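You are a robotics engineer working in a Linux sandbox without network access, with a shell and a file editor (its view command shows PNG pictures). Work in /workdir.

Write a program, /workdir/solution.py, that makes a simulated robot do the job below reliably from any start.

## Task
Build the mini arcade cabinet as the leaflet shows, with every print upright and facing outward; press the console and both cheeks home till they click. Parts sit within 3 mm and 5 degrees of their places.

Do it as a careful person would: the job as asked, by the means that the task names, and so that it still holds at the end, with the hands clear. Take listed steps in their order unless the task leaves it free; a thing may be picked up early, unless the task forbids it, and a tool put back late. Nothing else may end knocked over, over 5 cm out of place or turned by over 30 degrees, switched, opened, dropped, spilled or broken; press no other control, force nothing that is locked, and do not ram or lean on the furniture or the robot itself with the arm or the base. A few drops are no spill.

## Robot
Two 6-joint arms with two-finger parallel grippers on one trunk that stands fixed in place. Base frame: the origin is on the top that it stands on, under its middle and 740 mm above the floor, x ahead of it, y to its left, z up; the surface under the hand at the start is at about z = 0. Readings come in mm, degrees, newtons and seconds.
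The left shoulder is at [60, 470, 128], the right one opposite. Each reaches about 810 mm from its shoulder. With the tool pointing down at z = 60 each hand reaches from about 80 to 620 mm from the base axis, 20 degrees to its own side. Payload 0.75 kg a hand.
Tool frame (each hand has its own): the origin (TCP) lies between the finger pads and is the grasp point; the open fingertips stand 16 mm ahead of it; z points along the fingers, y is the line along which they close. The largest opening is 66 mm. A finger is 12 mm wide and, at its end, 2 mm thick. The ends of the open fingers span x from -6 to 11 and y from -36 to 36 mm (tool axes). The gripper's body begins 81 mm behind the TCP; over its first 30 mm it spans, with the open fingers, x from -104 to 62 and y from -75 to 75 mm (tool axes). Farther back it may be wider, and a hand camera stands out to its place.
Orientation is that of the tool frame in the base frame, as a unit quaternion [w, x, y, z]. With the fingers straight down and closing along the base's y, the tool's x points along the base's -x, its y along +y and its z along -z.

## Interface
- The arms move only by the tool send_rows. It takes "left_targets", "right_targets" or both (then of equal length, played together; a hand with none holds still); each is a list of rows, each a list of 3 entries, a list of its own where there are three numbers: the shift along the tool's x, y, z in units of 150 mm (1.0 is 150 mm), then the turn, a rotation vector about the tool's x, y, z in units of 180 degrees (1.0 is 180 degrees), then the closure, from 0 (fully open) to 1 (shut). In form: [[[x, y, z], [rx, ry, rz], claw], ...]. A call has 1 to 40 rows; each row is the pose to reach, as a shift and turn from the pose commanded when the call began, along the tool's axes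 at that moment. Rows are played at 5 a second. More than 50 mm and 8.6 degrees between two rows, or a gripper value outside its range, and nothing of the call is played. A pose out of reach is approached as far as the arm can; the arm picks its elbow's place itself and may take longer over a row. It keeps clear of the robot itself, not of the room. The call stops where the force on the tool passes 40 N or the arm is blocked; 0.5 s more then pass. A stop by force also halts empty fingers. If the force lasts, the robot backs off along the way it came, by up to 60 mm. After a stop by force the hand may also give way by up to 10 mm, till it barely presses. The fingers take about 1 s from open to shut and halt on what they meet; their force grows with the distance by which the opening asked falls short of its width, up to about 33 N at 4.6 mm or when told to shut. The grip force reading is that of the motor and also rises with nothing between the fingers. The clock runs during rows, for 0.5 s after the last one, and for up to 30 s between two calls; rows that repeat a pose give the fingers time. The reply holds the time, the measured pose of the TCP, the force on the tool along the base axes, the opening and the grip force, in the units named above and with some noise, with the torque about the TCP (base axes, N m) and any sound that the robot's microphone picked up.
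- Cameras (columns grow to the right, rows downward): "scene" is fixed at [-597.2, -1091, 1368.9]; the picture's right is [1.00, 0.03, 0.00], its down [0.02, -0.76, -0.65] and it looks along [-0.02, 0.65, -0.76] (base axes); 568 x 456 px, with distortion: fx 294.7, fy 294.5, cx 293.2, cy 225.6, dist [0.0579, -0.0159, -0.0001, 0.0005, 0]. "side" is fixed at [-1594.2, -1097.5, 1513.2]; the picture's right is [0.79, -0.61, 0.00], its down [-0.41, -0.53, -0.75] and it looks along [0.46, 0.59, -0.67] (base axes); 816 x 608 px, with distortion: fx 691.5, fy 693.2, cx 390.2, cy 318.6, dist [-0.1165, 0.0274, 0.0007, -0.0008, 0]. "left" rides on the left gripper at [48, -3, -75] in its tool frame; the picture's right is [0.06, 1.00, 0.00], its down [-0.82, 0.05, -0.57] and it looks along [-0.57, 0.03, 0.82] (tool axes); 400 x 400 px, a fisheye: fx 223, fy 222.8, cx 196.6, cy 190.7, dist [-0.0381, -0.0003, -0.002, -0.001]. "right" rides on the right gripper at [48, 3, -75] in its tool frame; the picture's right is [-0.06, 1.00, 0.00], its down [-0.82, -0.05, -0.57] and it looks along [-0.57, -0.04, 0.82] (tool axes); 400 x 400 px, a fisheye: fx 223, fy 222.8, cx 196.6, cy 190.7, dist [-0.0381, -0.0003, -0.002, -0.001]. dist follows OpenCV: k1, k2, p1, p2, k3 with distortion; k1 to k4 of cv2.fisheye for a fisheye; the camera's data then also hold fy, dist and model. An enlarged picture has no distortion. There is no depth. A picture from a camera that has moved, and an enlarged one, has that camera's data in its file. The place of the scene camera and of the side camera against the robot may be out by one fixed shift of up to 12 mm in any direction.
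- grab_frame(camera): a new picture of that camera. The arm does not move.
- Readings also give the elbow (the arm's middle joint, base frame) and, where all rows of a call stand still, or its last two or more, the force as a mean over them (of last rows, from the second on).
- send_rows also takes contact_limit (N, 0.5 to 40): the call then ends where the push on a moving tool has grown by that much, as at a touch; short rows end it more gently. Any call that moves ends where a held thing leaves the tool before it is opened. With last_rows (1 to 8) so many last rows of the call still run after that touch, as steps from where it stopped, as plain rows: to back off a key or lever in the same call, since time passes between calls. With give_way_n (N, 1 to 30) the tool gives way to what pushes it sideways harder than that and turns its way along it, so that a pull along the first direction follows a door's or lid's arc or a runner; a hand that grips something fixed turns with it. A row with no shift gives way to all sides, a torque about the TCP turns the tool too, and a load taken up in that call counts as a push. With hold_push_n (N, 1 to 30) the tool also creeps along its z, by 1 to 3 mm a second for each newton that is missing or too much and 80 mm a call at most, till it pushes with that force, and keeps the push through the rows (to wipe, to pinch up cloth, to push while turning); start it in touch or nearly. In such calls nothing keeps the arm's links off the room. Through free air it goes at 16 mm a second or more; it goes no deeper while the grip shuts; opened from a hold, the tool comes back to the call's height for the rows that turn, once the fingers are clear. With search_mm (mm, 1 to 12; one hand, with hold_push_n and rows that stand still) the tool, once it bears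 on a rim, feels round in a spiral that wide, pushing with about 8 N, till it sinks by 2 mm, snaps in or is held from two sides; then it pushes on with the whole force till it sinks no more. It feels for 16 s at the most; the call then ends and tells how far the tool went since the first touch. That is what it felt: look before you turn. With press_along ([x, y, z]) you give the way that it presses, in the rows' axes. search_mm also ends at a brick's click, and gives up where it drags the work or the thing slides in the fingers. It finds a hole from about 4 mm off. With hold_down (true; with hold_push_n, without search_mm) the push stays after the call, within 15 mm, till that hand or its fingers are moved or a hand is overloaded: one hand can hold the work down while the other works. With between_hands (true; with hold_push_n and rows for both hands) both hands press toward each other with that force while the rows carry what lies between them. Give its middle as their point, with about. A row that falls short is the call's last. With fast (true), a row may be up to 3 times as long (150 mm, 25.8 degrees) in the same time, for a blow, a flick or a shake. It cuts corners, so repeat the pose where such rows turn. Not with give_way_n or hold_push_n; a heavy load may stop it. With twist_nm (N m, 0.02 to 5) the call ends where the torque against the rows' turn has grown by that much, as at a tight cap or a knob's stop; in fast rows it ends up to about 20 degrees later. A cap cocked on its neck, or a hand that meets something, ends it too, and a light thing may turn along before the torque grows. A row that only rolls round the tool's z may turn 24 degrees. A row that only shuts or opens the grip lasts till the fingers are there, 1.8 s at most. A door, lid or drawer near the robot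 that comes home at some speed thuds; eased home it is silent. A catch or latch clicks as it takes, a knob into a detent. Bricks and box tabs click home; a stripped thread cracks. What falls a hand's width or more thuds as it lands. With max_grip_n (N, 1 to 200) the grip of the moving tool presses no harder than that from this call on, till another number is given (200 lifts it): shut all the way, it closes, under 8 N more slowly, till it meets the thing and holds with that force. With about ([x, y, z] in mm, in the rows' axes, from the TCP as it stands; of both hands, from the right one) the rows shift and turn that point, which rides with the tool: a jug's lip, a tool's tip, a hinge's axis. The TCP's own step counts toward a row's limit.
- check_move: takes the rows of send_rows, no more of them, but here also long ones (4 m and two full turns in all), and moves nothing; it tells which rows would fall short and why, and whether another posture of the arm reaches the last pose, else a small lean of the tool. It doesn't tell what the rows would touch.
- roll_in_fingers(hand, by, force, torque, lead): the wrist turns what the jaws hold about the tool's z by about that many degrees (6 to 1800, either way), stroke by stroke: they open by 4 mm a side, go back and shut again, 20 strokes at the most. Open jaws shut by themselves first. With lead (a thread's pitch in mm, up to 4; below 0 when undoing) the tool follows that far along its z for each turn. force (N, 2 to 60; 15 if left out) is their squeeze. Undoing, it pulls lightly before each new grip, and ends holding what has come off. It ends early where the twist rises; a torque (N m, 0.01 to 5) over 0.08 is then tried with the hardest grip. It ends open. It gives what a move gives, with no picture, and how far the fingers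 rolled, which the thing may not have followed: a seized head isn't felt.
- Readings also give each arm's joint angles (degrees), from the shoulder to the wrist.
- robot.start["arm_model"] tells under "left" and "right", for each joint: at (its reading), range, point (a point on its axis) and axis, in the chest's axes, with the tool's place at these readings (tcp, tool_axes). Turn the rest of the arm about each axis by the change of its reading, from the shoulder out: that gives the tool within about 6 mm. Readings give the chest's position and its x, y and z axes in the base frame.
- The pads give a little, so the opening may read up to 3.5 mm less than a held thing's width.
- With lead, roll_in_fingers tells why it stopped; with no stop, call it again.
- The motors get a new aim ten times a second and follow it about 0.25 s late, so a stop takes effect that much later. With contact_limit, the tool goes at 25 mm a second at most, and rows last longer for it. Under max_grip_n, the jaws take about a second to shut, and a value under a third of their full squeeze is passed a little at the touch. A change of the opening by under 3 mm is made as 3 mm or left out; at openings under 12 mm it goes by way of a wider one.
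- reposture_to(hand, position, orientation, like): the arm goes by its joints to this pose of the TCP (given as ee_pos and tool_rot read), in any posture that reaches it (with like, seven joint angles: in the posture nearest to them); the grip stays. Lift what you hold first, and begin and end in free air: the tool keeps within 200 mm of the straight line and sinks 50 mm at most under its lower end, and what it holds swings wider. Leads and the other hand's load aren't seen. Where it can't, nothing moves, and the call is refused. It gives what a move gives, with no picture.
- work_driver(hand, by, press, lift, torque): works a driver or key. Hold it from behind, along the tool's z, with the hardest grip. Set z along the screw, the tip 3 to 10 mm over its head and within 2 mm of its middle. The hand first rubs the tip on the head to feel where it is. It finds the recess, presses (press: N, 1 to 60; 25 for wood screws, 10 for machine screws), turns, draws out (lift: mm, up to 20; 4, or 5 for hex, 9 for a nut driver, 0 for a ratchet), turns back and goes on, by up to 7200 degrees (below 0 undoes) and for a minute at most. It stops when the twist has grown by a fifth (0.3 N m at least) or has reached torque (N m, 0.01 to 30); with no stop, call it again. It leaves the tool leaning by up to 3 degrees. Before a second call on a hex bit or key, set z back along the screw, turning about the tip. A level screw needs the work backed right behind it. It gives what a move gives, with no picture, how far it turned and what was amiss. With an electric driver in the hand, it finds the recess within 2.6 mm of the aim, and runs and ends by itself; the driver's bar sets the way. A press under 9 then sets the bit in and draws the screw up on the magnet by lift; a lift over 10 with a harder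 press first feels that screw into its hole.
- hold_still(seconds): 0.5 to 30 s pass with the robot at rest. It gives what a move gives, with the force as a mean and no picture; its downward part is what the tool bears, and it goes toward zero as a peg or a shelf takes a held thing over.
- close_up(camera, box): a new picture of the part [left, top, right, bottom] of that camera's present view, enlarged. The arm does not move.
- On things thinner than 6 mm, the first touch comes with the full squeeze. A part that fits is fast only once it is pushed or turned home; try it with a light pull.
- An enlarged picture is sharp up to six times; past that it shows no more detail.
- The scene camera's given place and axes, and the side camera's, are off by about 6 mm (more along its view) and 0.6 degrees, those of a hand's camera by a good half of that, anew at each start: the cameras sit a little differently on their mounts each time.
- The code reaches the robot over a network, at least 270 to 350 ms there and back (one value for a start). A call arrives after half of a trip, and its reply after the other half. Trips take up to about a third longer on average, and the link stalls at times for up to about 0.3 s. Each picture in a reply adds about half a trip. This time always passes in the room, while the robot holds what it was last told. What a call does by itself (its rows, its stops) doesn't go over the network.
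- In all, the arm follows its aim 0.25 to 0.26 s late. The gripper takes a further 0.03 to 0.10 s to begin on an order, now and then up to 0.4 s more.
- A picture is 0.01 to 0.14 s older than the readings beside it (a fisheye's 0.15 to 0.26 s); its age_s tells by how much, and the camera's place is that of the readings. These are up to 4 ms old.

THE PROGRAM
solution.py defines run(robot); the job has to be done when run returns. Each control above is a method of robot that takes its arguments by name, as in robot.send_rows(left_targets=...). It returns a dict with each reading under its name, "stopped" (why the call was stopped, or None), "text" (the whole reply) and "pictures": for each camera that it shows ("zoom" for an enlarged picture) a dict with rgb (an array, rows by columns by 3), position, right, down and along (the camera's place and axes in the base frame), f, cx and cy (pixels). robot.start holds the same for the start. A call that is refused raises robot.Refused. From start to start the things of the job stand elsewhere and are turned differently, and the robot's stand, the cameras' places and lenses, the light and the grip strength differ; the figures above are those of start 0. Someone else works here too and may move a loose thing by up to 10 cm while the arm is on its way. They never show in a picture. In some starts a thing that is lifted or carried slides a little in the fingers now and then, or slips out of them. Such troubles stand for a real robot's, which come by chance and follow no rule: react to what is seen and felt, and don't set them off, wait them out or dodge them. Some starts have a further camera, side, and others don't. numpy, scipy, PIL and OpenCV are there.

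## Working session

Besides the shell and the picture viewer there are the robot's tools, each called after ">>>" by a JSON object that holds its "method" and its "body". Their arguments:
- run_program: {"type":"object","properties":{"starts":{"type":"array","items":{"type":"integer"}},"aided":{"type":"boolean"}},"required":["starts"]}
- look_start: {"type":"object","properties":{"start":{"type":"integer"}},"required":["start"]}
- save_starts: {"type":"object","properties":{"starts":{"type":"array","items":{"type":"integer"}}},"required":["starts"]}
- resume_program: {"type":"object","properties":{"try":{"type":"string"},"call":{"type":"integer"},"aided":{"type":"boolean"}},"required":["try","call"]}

Start 0 reads:
time: 0.0
left_ee_pos: [303.7, 180.7, 258.1]
left_tool_rot: [-0.004, 0.002, 1.0, 0.006]
left_ft_force: [0.1, 0.8, -0.1]
left_ft_torque: [0.01, 0.01, 0.0]
left_width: 65.9
left_grip_force: 0.1
left_joint angles: [49.9, 4.6, 0.0, 78.6, 0.0, 97.7, 49.6]
left_elbow: [114.0, 406.0, 422.2]
right_ee_pos: [333.9, -113.6, 215.6]
right_tool_rot: [-0.004, -0.003, 1.0, -0.006]
right_ft_force: [0.2, 0.2, -0.3]
right_ft_torque: [-0.02, -0.01, 0.0]
right_width: 65.9
right_grip_force: 0.1
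right_joint angles: [52.5, 18.9, 0.0, 66.8, 0.0, 95.3, 52.2]
right_elbow: [152.8, -348.0, 393.0]
chest position: [0.2, 0.0, 128.1]
chest axes: [[1.0, 0.0, 0.0], [0.0, 1.0, 0.0], [0.0, 0.0, 1.0]]
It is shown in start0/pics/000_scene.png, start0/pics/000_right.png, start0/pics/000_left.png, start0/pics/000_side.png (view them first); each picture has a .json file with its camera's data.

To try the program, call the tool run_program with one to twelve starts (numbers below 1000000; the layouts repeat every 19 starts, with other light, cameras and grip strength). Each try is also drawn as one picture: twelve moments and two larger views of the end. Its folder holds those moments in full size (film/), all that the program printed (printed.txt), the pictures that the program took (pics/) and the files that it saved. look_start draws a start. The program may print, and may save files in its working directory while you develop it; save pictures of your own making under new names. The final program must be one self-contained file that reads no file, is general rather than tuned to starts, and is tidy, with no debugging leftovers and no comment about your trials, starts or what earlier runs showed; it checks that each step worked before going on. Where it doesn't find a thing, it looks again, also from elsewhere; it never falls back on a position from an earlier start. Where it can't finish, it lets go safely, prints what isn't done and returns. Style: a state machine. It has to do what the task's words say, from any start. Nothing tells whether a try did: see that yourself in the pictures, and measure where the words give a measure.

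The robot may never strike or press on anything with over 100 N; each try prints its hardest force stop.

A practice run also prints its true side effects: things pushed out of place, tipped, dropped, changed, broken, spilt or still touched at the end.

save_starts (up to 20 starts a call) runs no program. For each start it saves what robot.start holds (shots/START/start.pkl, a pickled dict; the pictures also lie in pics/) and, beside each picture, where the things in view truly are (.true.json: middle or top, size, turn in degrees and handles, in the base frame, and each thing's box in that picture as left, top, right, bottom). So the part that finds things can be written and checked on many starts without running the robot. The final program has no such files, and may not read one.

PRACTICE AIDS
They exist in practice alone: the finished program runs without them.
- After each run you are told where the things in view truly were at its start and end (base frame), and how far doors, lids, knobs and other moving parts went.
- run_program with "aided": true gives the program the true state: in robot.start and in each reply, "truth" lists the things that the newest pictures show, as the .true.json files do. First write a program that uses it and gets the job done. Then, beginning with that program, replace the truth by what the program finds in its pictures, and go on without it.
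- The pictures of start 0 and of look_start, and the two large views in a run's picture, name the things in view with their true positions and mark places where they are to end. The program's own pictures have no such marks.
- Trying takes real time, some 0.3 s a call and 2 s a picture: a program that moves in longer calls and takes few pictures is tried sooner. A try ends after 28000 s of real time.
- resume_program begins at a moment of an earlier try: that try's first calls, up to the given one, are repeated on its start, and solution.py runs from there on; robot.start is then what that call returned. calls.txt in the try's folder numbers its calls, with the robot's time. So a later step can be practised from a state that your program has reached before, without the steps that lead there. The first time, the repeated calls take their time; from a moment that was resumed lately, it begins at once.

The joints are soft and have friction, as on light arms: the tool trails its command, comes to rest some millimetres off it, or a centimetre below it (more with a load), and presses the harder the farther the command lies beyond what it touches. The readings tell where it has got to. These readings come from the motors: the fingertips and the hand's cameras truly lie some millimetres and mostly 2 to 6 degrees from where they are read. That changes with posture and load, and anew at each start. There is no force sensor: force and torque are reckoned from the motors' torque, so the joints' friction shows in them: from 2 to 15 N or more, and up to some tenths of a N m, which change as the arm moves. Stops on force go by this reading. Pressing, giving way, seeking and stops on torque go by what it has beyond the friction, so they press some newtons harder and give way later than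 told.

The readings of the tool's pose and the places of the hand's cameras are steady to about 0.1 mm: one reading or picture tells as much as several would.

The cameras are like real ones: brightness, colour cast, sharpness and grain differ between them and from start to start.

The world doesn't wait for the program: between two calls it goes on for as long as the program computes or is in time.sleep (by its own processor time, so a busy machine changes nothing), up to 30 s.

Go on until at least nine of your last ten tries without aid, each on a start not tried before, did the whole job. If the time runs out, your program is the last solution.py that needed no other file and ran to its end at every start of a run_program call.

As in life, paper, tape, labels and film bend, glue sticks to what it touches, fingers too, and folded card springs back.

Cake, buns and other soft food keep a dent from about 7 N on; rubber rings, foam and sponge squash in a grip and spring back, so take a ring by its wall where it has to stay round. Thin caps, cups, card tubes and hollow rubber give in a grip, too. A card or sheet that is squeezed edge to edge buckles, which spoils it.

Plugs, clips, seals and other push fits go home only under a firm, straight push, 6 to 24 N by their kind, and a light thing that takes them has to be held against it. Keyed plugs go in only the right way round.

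```bash
cd /workdir; ls -laR . | head -50; for f in start0/pics/*.json; do echo $f; cat $f; echo; done; nproc; free -g; python3 -V; pip list 2>/dev/null
```

```text
.:
total 16
drwxr-xr-x  4 agent agent 4096 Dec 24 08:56 .
drwxr-xr-x 22 root  root  4096 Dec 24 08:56 ..
drwxr-xr-x  2 agent agent 4096 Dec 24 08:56 pics
drwxr-xr-x  3 agent agent 4096 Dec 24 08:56 start0

./pics:
total 8
drwxr-xr-x 2 agent agent 4096 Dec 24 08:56 .
drwxr-xr-x 4 agent agent 4096 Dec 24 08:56 ..

./start0:
total 12
drwxr-xr-x 3 agent agent 4096 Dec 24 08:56 .
drwxr-xr-x 4 agent agent 4096 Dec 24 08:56 ..
drwxr-xr-x 2 agent agent 4096 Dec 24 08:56 pics

./start0/pics:
total 1648
drwxr-xr-x 2 agent agent   4096 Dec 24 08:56 .
drwxr-xr-x 3 agent agent   4096 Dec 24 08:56 ..
-rw-r--r-- 1 agent agent    271 Jan  1  1970 000_left.json
-rw-r--r-- 1 agent agent 228561 Jan  1  1970 000_left.png
-rw-r--r-- 1 agent agent    274 Jan  1  1970 000_right.json
-rw-r--r-- 1 agent agent 226485 Jan  1  1970 000_right.png
-rw-r--r-- 1 agent agent    275 Jan  1  1970 000_scene.json
-rw-r--r-- 1 agent agent 400092 Jan  1  1970 000_scene.png
-rw-r--r-- 1 agent agent    279 Jan  1  1970 000_side.json
-rw-r--r-- 1 agent agent 801150 Jan  1  1970 000_side.png
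start0/pics/000_left.json
{"position": [256.1, 176.2, 333.3], "right": [-0.0559, 0.9984, 0.0144], "down": [0.8211, 0.0378, 0.5695], "along": [0.568, 0.0436, -0.8219], "f": 223.0, "cx": 196.6, "cy": 190.7, "fy": 222.8, "dist": [-0.0381, -0.0003, -0.002, -0.001], "model": "fisheye", "age_s": 0.214}
start0/pics/000_right.json
{"position": [287.0, -110.8, 290.0], "right": [0.0543, 0.9985, -0.0118], "down": [0.8216, -0.038, 0.5688], "along": [0.5675, -0.0406, -0.8224], "f": 223.0, "cx": 196.6, "cy": 190.7, "fy": 222.8, "dist": [-0.0381, -0.0003, -0.002, -0.001], "model": "fisheye", "age_s": 0.201}
start0/pics/000_scene.json
{"position": [-597.2, -1091.0, 1368.9], "right": [0.9996, 0.0278, 0.0], "down": [0.021, -0.7557, -0.6546], "along": [-0.0182, 0.6543, -0.756], "f": 294.7, "cx": 293.2, "cy": 225.6, "fy": 294.5, "dist": [0.0579, -0.0159, -0.0001, 0.0005, 0], "model": "radial", "age_s": 0.047}
start0/pics/000_side.json
{"position": [-1594.2, -1097.5, 1513.2], "right": [0.7897, -0.6135, 0.0], "down": [-0.4082, -0.5253, -0.7466], "along": [0.4581, 0.5896, -0.6653], "f": 691.5, "cx": 390.2, "cy": 318.6, "fy": 693.2, "dist": [-0.1165, 0.0274, 0.0007, -0.0008, 0], "model": "radial", "age_s": 0.049}
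2
               total        used        free      shared  buff/cache   available
Mem:               3           0           3           0           0           3
Swap:              0           0           0
Python 3.13.15
```

View /workdir/start0/pics/000_scene.png

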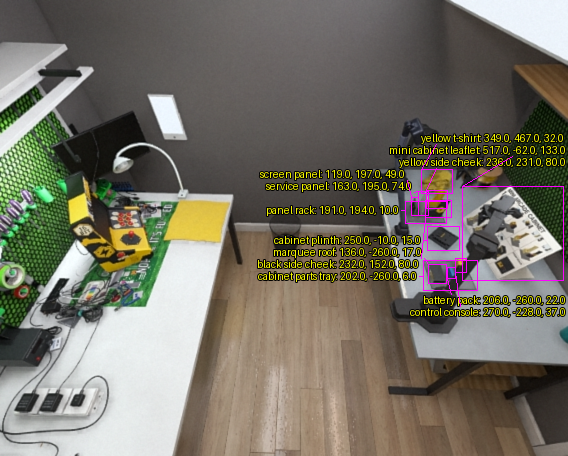

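View /workdir/start0/pics/000_right.png

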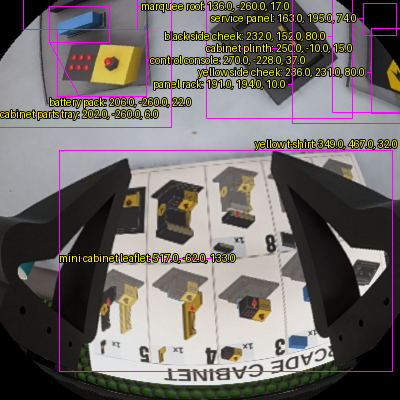

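View /workdir/start0/pics/000_left.png

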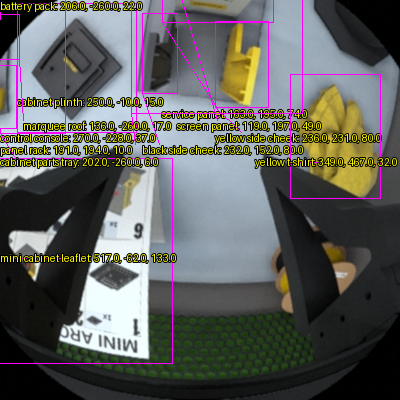

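View /workdir/start0/pics/000_side.png

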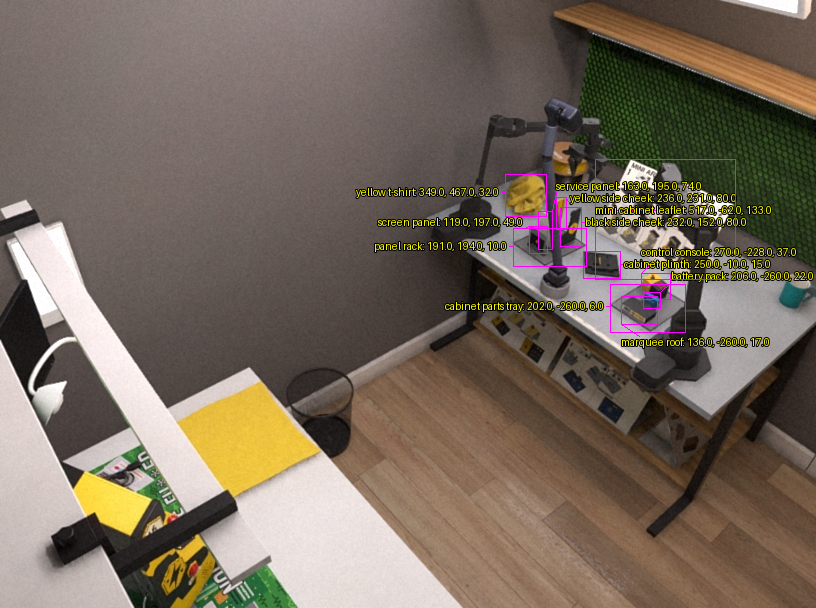

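>>> {"method": "save_starts", "body": {"starts": [0,1,2,3,4,5,6,7,8,9,10,11,12,13,14,15,16,17,18]}}

```text
shots/0: start.pkl, pics/000_scene.true.json, pics/000_right.true.json, pics/000_left.true.json, pics/000_side.true.json
shots/1: start.pkl, pics/000_scene.true.json, pics/000_right.true.json, pics/000_left.true.json, pics/000_side.true.json
shots/2: start.pkl, pics/000_scene.true.json, pics/000_right.true.json, pics/000_left.true.json, pics/000_side.true.json
shots/3: start.pkl, pics/000_scene.true.json, pics/000_right.true.json, pics/000_left.true.json, pics/000_side.true.json
shots/4: start.pkl, pics/000_scene.true.json, pics/000_right.true.json, pics/000_left.true.json, pics/000_side.true.json
shots/5: start.pkl, pics/000_scene.true.json, pics/000_right.true.json, pics/000_left.true.json, pics/000_side.true.json
shots/6: start.pkl, pics/000_scene.true.json, pics/000_right.true.json, pics/000_left.true.json, pics/000_side.true.json
shots/7: start.pkl, pics/000_scene.true.json, pics/000_right.true.json, pics/000_left.true.json, pics/000_side.true.json
shots/8: start.pkl, pics/000_scene.true.json, pics/000_right.true.json, pics/000_left.true.json, pics/000_side.true.json
shots/9: start.pkl, pics/000_scene.true.json, pics/000_right.true.json, pics/000_left.true.json, pics/000_side.true.json
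shots/10: start.pkl, pics/000_scene.true.json, pics/000_right.true.json, pics/000_left.true.json, pics/000_side.true.json
shots/11: start.pkl, pics/000_scene.true.json, pics/000_right.true.json, pics/000_left.true.json, pics/000_side.true.json
shots/12: start.pkl, pics/000_scene.true.json, pics/000_right.true.json, pics/000_left.true.json, pics/000_side.true.json
shots/13: start.pkl, pics/000_scene.true.json, pics/000_right.true.json, pics/000_left.true.json, pics/000_side.true.json
shots/14: start.pkl, pics/000_scene.true.json, pics/000_right.true.json, pics/000_left.true.json, pics/000_side.true.json
shots/15: start.pkl, pics/000_scene.true.json, pics/000_right.true.json, pics/000_left.true.json, pics/000_side.true.json
shots/16: start.pkl, pics/000_scene.true.json, pics/000_right.true.json, pics/000_left.true.json, pics/000_side.true.json
shots/17: start.pkl, pics/000_scene.true.json, pics/000_right.true.json, pics/000_left.true.json, pics/000_side.true.json
shots/18: start.pkl, pics/000_scene.true.json, pics/000_right.true.json, pics/000_left.true.json, pics/000_side.true.json
```

```bash
cd /workdir; ls -R shots/0 shots/1; for f in shots/0/pics/*.true.json; do echo $f; cat $f; echo; done; python3 -c "
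import pickle
d=pickle.load(open('shots/0/start.pkl','rb'))
for k,v in d.items():
    if k!='pictures': print(k,':',v)
for k,v in d['pictures'].items(): print(k,{a:(b if a!='rgb' else b.shape) for a,b in v.items()})
import numpy,scipy,cv2,PIL
print(numpy.__version__,scipy.__version__,cv2.__version__,PIL.__version__)
"; python3 -c "import matplotlib; print(matplotlib.__version__)"; python3 -c "import numba"; which gcc g++ cc
```

```text
shots/0:
pics
start.pkl

shots/0/pics:
000_left.json
000_left.png
000_left.true.json
000_right.json
000_right.png
000_right.true.json
000_scene.json
000_scene.png
000_scene.true.json
000_side.json
000_side.png
000_side.true.json

shots/1:
pics
start.pkl

shots/1/pics:
000_left.json
000_left.png
000_left.true.json
000_right.json
000_right.png
000_right.true.json
000_scene.json
000_scene.png
000_scene.true.json
000_side.json
000_side.png
000_side.true.json
shots/0/pics/000_left.true.json
{"time_s": 0.0, "things": [{"name": "cabinet plinth", "centre": [250.0, -10.0, 15.0], "size": [132.0, 124.0, 30.0], "yaw": 42.0, "tilt": 0, "foot_top_z": [0.0, 30.0], "box": [17, 3, 136, 132]}, {"name": "battery pack", "centre": [206.0, -260.0, 22.0], "size": [52.0, 16.0, 34.0], "yaw": -90.0, "tilt": 0, "foot_top_z": [5.0, 39.0], "box": [-24, 58, -3, 84]}, {"name": "service panel", "centre": [163.0, 195.0, 74.0], "size": [83.0, 4.0, 138.0], "yaw": -93.0, "tilt": 0, "foot_top_z": [5.0, 143.0], "box": [162, -28, 273, 22]}, {"name": "screen panel", "centre": [119.0, 197.0, 49.0], "size": [83.0, 4.0, 88.0], "yaw": -93.0, "tilt": 0, "foot_top_z": [5.0, 93.0], "box": [177, -38, 257, -16]}, {"name": "marquee roof", "centre": [136.0, -260.0, 17.0], "size": [103.0, 59.0, 23.0], "yaw": -90.0, "tilt": 0, "foot_top_z": [5.0, 28.0], "box": [-15, 14, 19, 59]}, {"name": "control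 console", "centre": [270.0, -228.0, 37.0], "size": [82.0, 44.0, 63.0], "yaw": -106.0, "tilt": 0, "foot_top_z": [5.0, 68.0], "box": [-36, 65, 16, 128]}, {"name": "yellow side cheek", "centre": [236.0, 231.0, 80.0], "size": [10.0, 96.0, 150.0], "yaw": -93.0, "tilt": 0, "foot_top_z": [5.0, 155.0], "box": [215, 21, 268, 107]}, {"name": "black side cheek", "centre": [232.0, 152.0, 80.0], "size": [10.0, 96.0, 150.0], "yaw": -93.0, "tilt": 0, "foot_top_z": [5.0, 155.0], "box": [142, 13, 177, 93]}, {"name": "mini cabinet leaflet", "centre": [517.0, -62.0, 133.0], "size": [420.0, 193.0, 265.0], "yaw": -85.0, "tilt": 0, "foot_top_z": [0.0, 265.0], "box": [-12, 158, 172, 363]}, {"name": "panel rack", "centre": [191.0, 194.0, 10.0], "size": [170.0, 220.0, 19.0], "yaw": -93.0, "tilt": 0, "foot_top_z": [0.0, 19.0], "box": [131, -33, 302, 113]}, {"name": "cabinet parts tray", "centre": [202.0, -260.0, 6.0], "size": [170.0, 220.0, 11.0], "yaw": -90.0, "tilt": 0, "foot_top_z": [0.0, 11.0], "box": [-37, -16, 65, 133]}, {"name": "yellow t-shirt", "centre": [349.0, 467.0, 32.0], "corners": [[232.0, 420.0, 8.0], [305.0, 368.0, 2.0], [449.0, 538.0, 4.0], [400.0, 568.0, 4.0]], "top_z": 111.0, "own_corners": [[345.0, 546.0, 1.0], [353.0, 474.0, 1.0], [251.0, 418.0, 1.0], [426.0, 522.0, 1.0]], "lies_open": 0.2, "neck": [327.0, 383.0, 5.0], "box": [290, 74, 380, 198]}]}
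shots/0/pics/000_right.true.json
{"time_s": 0.0, "things": [{"name": "cabinet plinth", "centre": [250.0, -10.0, 15.0], "size": [132.0, 124.0, 30.0], "yaw": 42.0, "tilt": 0, "foot_top_z": [0.0, 30.0], "box": [206, -26, 352, 118]}, {"name": "battery pack", "centre": [206.0, -260.0, 22.0], "size": [52.0, 16.0, 34.0], "yaw": -90.0, "tilt": 0, "foot_top_z": [5.0, 39.0], "box": [49, 6, 109, 42]}, {"name": "service panel", "centre": [163.0, 195.0, 74.0], "size": [83.0, 4.0, 138.0], "yaw": -93.0, "tilt": 0, "foot_top_z": [5.0, 143.0], "box": [363, 3, 396, 35]}, {"name": "screen panel", "centre": [119.0, 197.0, 49.0], "size": [83.0, 4.0, 88.0], "yaw": -93.0, "tilt": 0, "foot_top_z": [5.0, 93.0]}, {"name": "marquee roof", "centre": [136.0, -260.0, 17.0], "size": [103.0, 59.0, 23.0], "yaw": -90.0, "tilt": 0, "foot_top_z": [5.0, 28.0], "box": [23, -42, 137, 29]}, {"name": "control console", "centre": [270.0, -228.0, 37.0], "size": [82.0, 44.0, 63.0], "yaw": -106.0, "tilt": 0, "foot_top_z": [5.0, 68.0], "box": [57, 29, 146, 96]}, {"name": "yellow side cheek", "centre": [236.0, 231.0, 80.0], "size": [10.0, 96.0, 150.0], "yaw": -93.0, "tilt": 0, "foot_top_z": [5.0, 155.0], "box": [371, 28, 426, 113]}, {"name": "black side cheek", "centre": [232.0, 152.0, 80.0], "size": [10.0, 96.0, 150.0], "yaw": -93.0, "tilt": 0, "foot_top_z": [5.0, 155.0], "box": [332, -2, 426, 112]}, {"name": "mini cabinet leaflet", "centre": [517.0, -62.0, 133.0], "size": [420.0, 193.0, 265.0], "yaw": -85.0, "tilt": 0, "foot_top_z": [0.0, 265.0], "box": [59, 150, 392, 371]}, {"name": "panel rack", "centre": [191.0, 194.0, 10.0], "size": [170.0, 220.0, 19.0], "yaw": -93.0, "tilt": 0, "foot_top_z": [0.0, 19.0], "box": [292, -34, 428, 123]}, {"name": "cabinet parts tray", "centre": [202.0, -260.0, 6.0], "size": [170.0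, 220.0, 11.0], "yaw": -90.0, "tilt": 0, "foot_top_z": [0.0, 11.0], "box": [-17, -47, 171, 127]}, {"name": "yellow t-shirt", "centre": [349.0, 467.0, 32.0], "corners": [[232.0, 420.0, 8.0], [305.0, 368.0, 2.0], [449.0, 538.0, 4.0], [400.0, 568.0, 4.0]], "top_z": 111.0, "own_corners": [[345.0, 546.0, 1.0], [353.0, 474.0, 1.0], [251.0, 418.0, 1.0], [426.0, 522.0, 1.0]], "lies_open": 0.2, "neck": [327.0, 383.0, 5.0], "box": [413, 112, 435, 178]}]}
shots/0/pics/000_scene.true.json
{"time_s": 0.0, "things": [{"name": "cabinet plinth", "centre": [250.0, -10.0, 15.0], "size": [132.0, 124.0, 30.0], "yaw": 42.0, "tilt": 0, "foot_top_z": [0.0, 30.0], "box": [427, 226, 459, 250]}, {"name": "battery pack", "centre": [206.0, -260.0, 22.0], "size": [52.0, 16.0, 34.0], "yaw": -90.0, "tilt": 0, "foot_top_z": [5.0, 39.0], "box": [447, 267, 455, 278]}, {"name": "service panel", "centre": [163.0, 195.0, 74.0], "size": [83.0, 4.0, 138.0], "yaw": -93.0, "tilt": 0, "foot_top_z": [5.0, 143.0], "box": [418, 191, 428, 215]}, {"name": "screen panel", "centre": [119.0, 197.0, 49.0], "size": [83.0, 4.0, 88.0], "yaw": -93.0, "tilt": 0, "foot_top_z": [5.0, 93.0], "box": [411, 197, 418, 215]}, {"name": "marquee roof", "centre": [136.0, -260.0, 17.0], "size": [103.0, 59.0, 23.0], "yaw": -90.0, "tilt": 0, "foot_top_z": [5.0, 28.0], "box": [428, 264, 446, 283]}, {"name": "control console", "centre": [270.0, -228.0, 37.0], "size": [82.0, 44.0, 63.0], "yaw": -106.0, "tilt": 0, "foot_top_z": [5.0, 68.0], "box": [455, 258, 466, 272]}, {"name": "yellow side cheek", "centre": [236.0, 231.0, 80.0], "size": [10.0, 96.0, 150.0], "yaw": -93.0, "tilt": 0, "foot_top_z": [5.0, 155.0], "box": [426, 190, 447, 208]}, {"name": "black side cheek", "centre": [232.0, 152.0, 80.0], "size": [10.0, 96.0, 150.0], "yaw": -93.0,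 "tilt": 0, "foot_top_z": [5.0, 155.0], "box": [425, 200, 451, 217]}, {"name": "mini cabinet leaflet", "centre": [517.0, -62.0, 133.0], "size": [420.0, 193.0, 265.0], "yaw": -85.0, "tilt": 0, "foot_top_z": [0.0, 265.0], "box": [462, 186, 563, 280]}, {"name": "panel rack", "centre": [191.0, 194.0, 10.0], "size": [170.0, 220.0, 19.0], "yaw": -93.0, "tilt": 0, "foot_top_z": [0.0, 19.0], "box": [405, 201, 446, 223]}, {"name": "cabinet parts tray", "centre": [202.0, -260.0, 6.0], "size": [170.0, 220.0, 11.0], "yaw": -90.0, "tilt": 0, "foot_top_z": [0.0, 11.0], "box": [423, 260, 477, 290]}, {"name": "yellow t-shirt", "centre": [349.0, 467.0, 32.0], "corners": [[232.0, 420.0, 8.0], [305.0, 368.0, 2.0], [449.0, 538.0, 4.0], [400.0, 568.0, 4.0]], "top_z": 111.0, "own_corners": [[345.0, 546.0, 1.0], [353.0, 474.0, 1.0], [251.0, 418.0, 1.0], [426.0, 522.0, 1.0]], "lies_open": 0.2, "neck": [327.0, 383.0, 5.0], "box": [421, 169, 452, 193]}]}
shots/0/pics/000_side.true.json
{"time_s": 0.0, "things": [{"name": "cabinet plinth", "centre": [250.0, -10.0, 15.0], "size": [132.0, 124.0, 30.0], "yaw": 42.0, "tilt": 0, "foot_top_z": [0.0, 30.0], "box": [583, 251, 620, 278]}, {"name": "battery pack", "centre": [206.0, -260.0, 22.0], "size": [52.0, 16.0, 34.0], "yaw": -90.0, "tilt": 0, "foot_top_z": [5.0, 39.0], "box": [643, 292, 660, 308]}, {"name": "service panel", "centre": [163.0, 195.0, 74.0], "size": [83.0, 4.0, 138.0], "yaw": -93.0, "tilt": 0, "foot_top_z": [5.0, 143.0], "box": [538, 211, 552, 249]}, {"name": "screen panel", "centre": [119.0, 197.0, 49.0], "size": [83.0, 4.0, 88.0], "yaw": -93.0, "tilt": 0, "foot_top_z": [5.0, 93.0], "box": [529, 226, 547, 253]}, {"name": "marquee roof", "centre": [136.0, -260.0, 17.0], "size": [103.0, 59.0, 23.0], "yaw": -90.0, "tilt": 0, "foot_top_z":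 [5.0, 28.0], "box": [621, 296, 657, 324]}, {"name": "control console", "centre": [270.0, -228.0, 37.0], "size": [82.0, 44.0, 63.0], "yaw": -106.0, "tilt": 0, "foot_top_z": [5.0, 68.0], "box": [641, 273, 670, 299]}, {"name": "yellow side cheek", "centre": [236.0, 231.0, 80.0], "size": [10.0, 96.0, 150.0], "yaw": -93.0, "tilt": 0, "foot_top_z": [5.0, 155.0], "box": [556, 197, 566, 229]}, {"name": "black side cheek", "centre": [232.0, 152.0, 80.0], "size": [10.0, 96.0, 150.0], "yaw": -93.0, "tilt": 0, "foot_top_z": [5.0, 155.0], "box": [560, 207, 581, 246]}, {"name": "mini cabinet leaflet", "centre": [517.0, -62.0, 133.0], "size": [420.0, 193.0, 265.0], "yaw": -85.0, "tilt": 0, "foot_top_z": [0.0, 265.0], "box": [595, 159, 735, 279]}, {"name": "panel rack", "centre": [191.0, 194.0, 10.0], "size": [170.0, 220.0, 19.0], "yaw": -93.0, "tilt": 0, "foot_top_z": [0.0, 19.0], "box": [513, 228, 586, 266]}, {"name": "cabinet parts tray", "centre": [202.0, -260.0, 6.0], "size": [170.0, 220.0, 11.0], "yaw": -90.0, "tilt": 0, "foot_top_z": [0.0, 11.0], "box": [610, 284, 685, 332]}, {"name": "yellow t-shirt", "centre": [349.0, 467.0, 32.0], "corners": [[232.0, 420.0, 8.0], [305.0, 368.0, 2.0], [449.0, 538.0, 4.0], [400.0, 568.0, 4.0]], "top_z": 111.0, "own_corners": [[345.0, 546.0, 1.0], [353.0, 474.0, 1.0], [251.0, 418.0, 1.0], [426.0, 522.0, 1.0]], "lies_open": 0.2, "neck": [327.0, 383.0, 5.0], "box": [505, 174, 546, 216]}]}
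stopped : None
text : time: 0.0
left_ee_pos: [303.7, 180.7, 258.1]
left_tool_rot: [-0.004, 0.002, 1.0, 0.006]
left_ft_force: [0.1, 0.8, -0.1]
left_ft_torque: [0.01, 0.01, 0.0]
left_width: 65.9
left_grip_force: 0.1
left_joint angles: [49.9, 4.6, 0.0, 78.6, 0.0, 97.7, 49.6]
left_elbow: [114.0, 406.0, 422.2]
right_ee_pos: [333.9, -113.6, 215.6]
right_tool_rot: [-0.004, -0.003, 1.0, -0.006]
right_ft_force: [0.2, 0.2, -0.3]
right_ft_torque: [-0.02, -0.01, 0.0]
right_width: 65.9
right_grip_force: 0.1
right_joint angles: [52.5, 18.9, 0.0, 66.8, 0.0, 95.3, 52.2]
right_elbow: [152.8, -348.0, 393.0]
chest position: [0.2, 0.0, 128.1]
chest axes: [[1.0, 0.0, 0.0], [0.0, 1.0, 0.0], [0.0, 0.0, 1.0]]
time : 0.0
left_ee_pos : [303.7, 180.7, 258.1]
left_tool_rot : [-0.004, 0.002, 1.0, 0.006]
left_ft_force : [0.1, 0.8, -0.1]
left_ft_torque : [0.01, 0.01, 0.0]
left_width : 65.9
left_grip_force : 0.1
left_joint angles : [49.9, 4.6, 0.0, 78.6, 0.0, 97.7, 49.6]
left_elbow : [114.0, 406.0, 422.2]
right_ee_pos : [333.9, -113.6, 215.6]
right_tool_rot : [-0.004, -0.003, 1.0, -0.006]
right_ft_force : [0.2, 0.2, -0.3]
right_ft_torque : [-0.02, -0.01, 0.0]
right_width : 65.9
right_grip_force : 0.1
right_joint angles : [52.5, 18.9, 0.0, 66.8, 0.0, 95.3, 52.2]
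right_elbow : [152.8, -348.0, 393.0]
chest position : [0.2, 0.0, 128.1]
chest axes : [[1.0, 0.0, 0.0], [0.0, 1.0, 0.0], [0.0, 0.0, 1.0]]
arm_model : {'left': {'at': [49.92, 4.6, 0.0, 78.57, -0.05, 97.73, 49.62], 'range': [[-175.0, 175.0], [-104.0, 70.0], [0.0, 0.0], [2.0, 178.0], [-175.0, 175.0], [-105.0, 126.0], [-175.0, 175.0]], 'point': [[60.0, 470.0, -48.0], [60.0, 470.0, 0.0], [60.0, 470.0, 0.0], [113.7, 406.2, 294.3], [241.6, 254.2, 318.1], [305.5, 178.3, 330.0], [304.5, 179.6, 225.2]], 'axis': [[0.0, 0.0, -1.0], [0.7652, 0.6438, 0.0], [0.0, 0.0, 0.0], [0.7652, 0.6438, 0.0], [-0.6393, 0.7597, -0.1189], [0.7651, 0.6439, 0.0008], [0.0096, -0.0126, 0.9999]], 'slides': [False, False, False, False, False, False, False], 'tcp': [303.7, 180.8, 130.2], 'tool_axes': [[-1.0, 0.0043, 0.0088], [0.0044, 0.9999, 0.0126], [-0.0088, 0.0126, -0.9999]]}, 'right': {'at': [52.48, 18.89, 0.0, 66.78, 0.02, 95.26, 52.17], 'range': [[-175.0, 175.0], [-104.0, 70.0], [0.0, 0.0], [2.0, 178.0], [-175.0, 175.0], [-105.0, 126.0], [-175.0, 175.0]], 'point': [[60.0, -470.0, -48.0], [60.0, -470.0, 0.0], [60.0, -470.0, 0.0], [153.5, -348.3, 264.6], [274.9, -190.1, 279.7], [335.7, -111.0, 287.2], [334.6, -112.4, 182.5]], 'axis': [[0.0, 0.0, 1.0], [-0.7931, 0.6091, 0.0], [0.0, 0.0, 0.0], [-0.7931, 0.6091, 0.0], [0.6074, 0.7908, 0.0755], [-0.7931, 0.6091, 0.0004], [-0.0103, -0.0127, -0.9999]], 'slides': [False, False, False, False, False, False, False], 'tcp': [333.7, -113.6, 87.5], 'tool_axes': [[-0.9999, -0.0046, 0.0095], [-0.0047, 0.9999, -0.0126], [-0.0095, -0.0126, -0.9999]]}}
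scene {'position': array([ -597.2, -1091. ,  1368.9]), 'right': array([0.9996, 0.0278, 0.    ]), 'down': array([ 0.021 , -0.7557, -0.6546]), 'along': array([-0.0182,  0.6543, -0.756 ]), 'f': 294.7, 'cx': 293.2, 'cy': 225.6, 'fy': 294.5, 'dist': array([ 0.0579, -0.0159, -0.0001,  0.0005,  0.    ]), 'model': 'radial', 'age_s': 0.047, 'rgb': (456, 568, 3)}
right {'position': array([ 287. , -110.8,  290. ]), 'right': array([ 0.0543,  0.9985, -0.0118]), 'down': array([ 0.8216, -0.038 ,  0.5688]), 'along': array([ 0.5675, -0.0406, -0.8224]), 'f': 223.0, 'cx': 196.6, 'cy': 190.7, 'fy': 222.8, 'dist': array([-0.0381, -0.0003, -0.002 , -0.001 ]), 'model': 'fisheye', 'age_s': 0.201, 'rgb': (400, 400, 3)}
left {'position': array([256.1, 176.2, 333.3]), 'right': array([-0.0559,  0.9984,  0.0144]), 'down': array([0.8211, 0.0378, 0.5695]), 'along': array([ 0.568 ,  0.0436, -0.8219]), 'f': 223.0, 'cx': 196.6, 'cy': 190.7, 'fy': 222.8, 'dist': array([-0.0381, -0.0003, -0.002 , -0.001 ]), 'model': 'fisheye', 'age_s': 0.214, 'rgb': (400, 400, 3)}
side {'position': array([-1594.2, -1097.5,  1513.2]), 'right': array([ 0.7897, -0.6135,  0.    ]), 'down': array([-0.4082, -0.5253, -0.7466]), 'along': array([ 0.4581,  0.5896, -0.6653]), 'f': 691.5, 'cx': 390.2, 'cy': 318.6, 'fy': 693.2, 'dist': array([-0.1165,  0.0274,  0.0007, -0.0008,  0.    ]), 'model': 'radial', 'age_s': 0.049, 'rgb': (608, 816, 3)}
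2.3.5 1.16.1 4.12.0 12.3.0Traceback (most recent call last):
  File "<string>", line 1, in <module>
    import matplotlib; print(matplotlib.__version__)
    ^^^^^^^^^^^^^^^^^
ModuleNotFoundError: No module named 'matplotlib'
Traceback (most recent call last):
  File "<string>", line 1, in <module>
    import numba
ModuleNotFoundError: No module named 'numba'
which: no gcc in (/usr/local/sbin:/usr/local/bin:/usr/sbin:/usr/bin:/sbin:/bin)
which: no g++ in (/usr/local/sbin:/usr/local/bin:/usr/sbin:/usr/bin:/sbin:/bin)
which: no cc in (/usr/local/sbin:/usr/local/bin:/usr/sbin:/usr/bin:/sbin:/bin)
```

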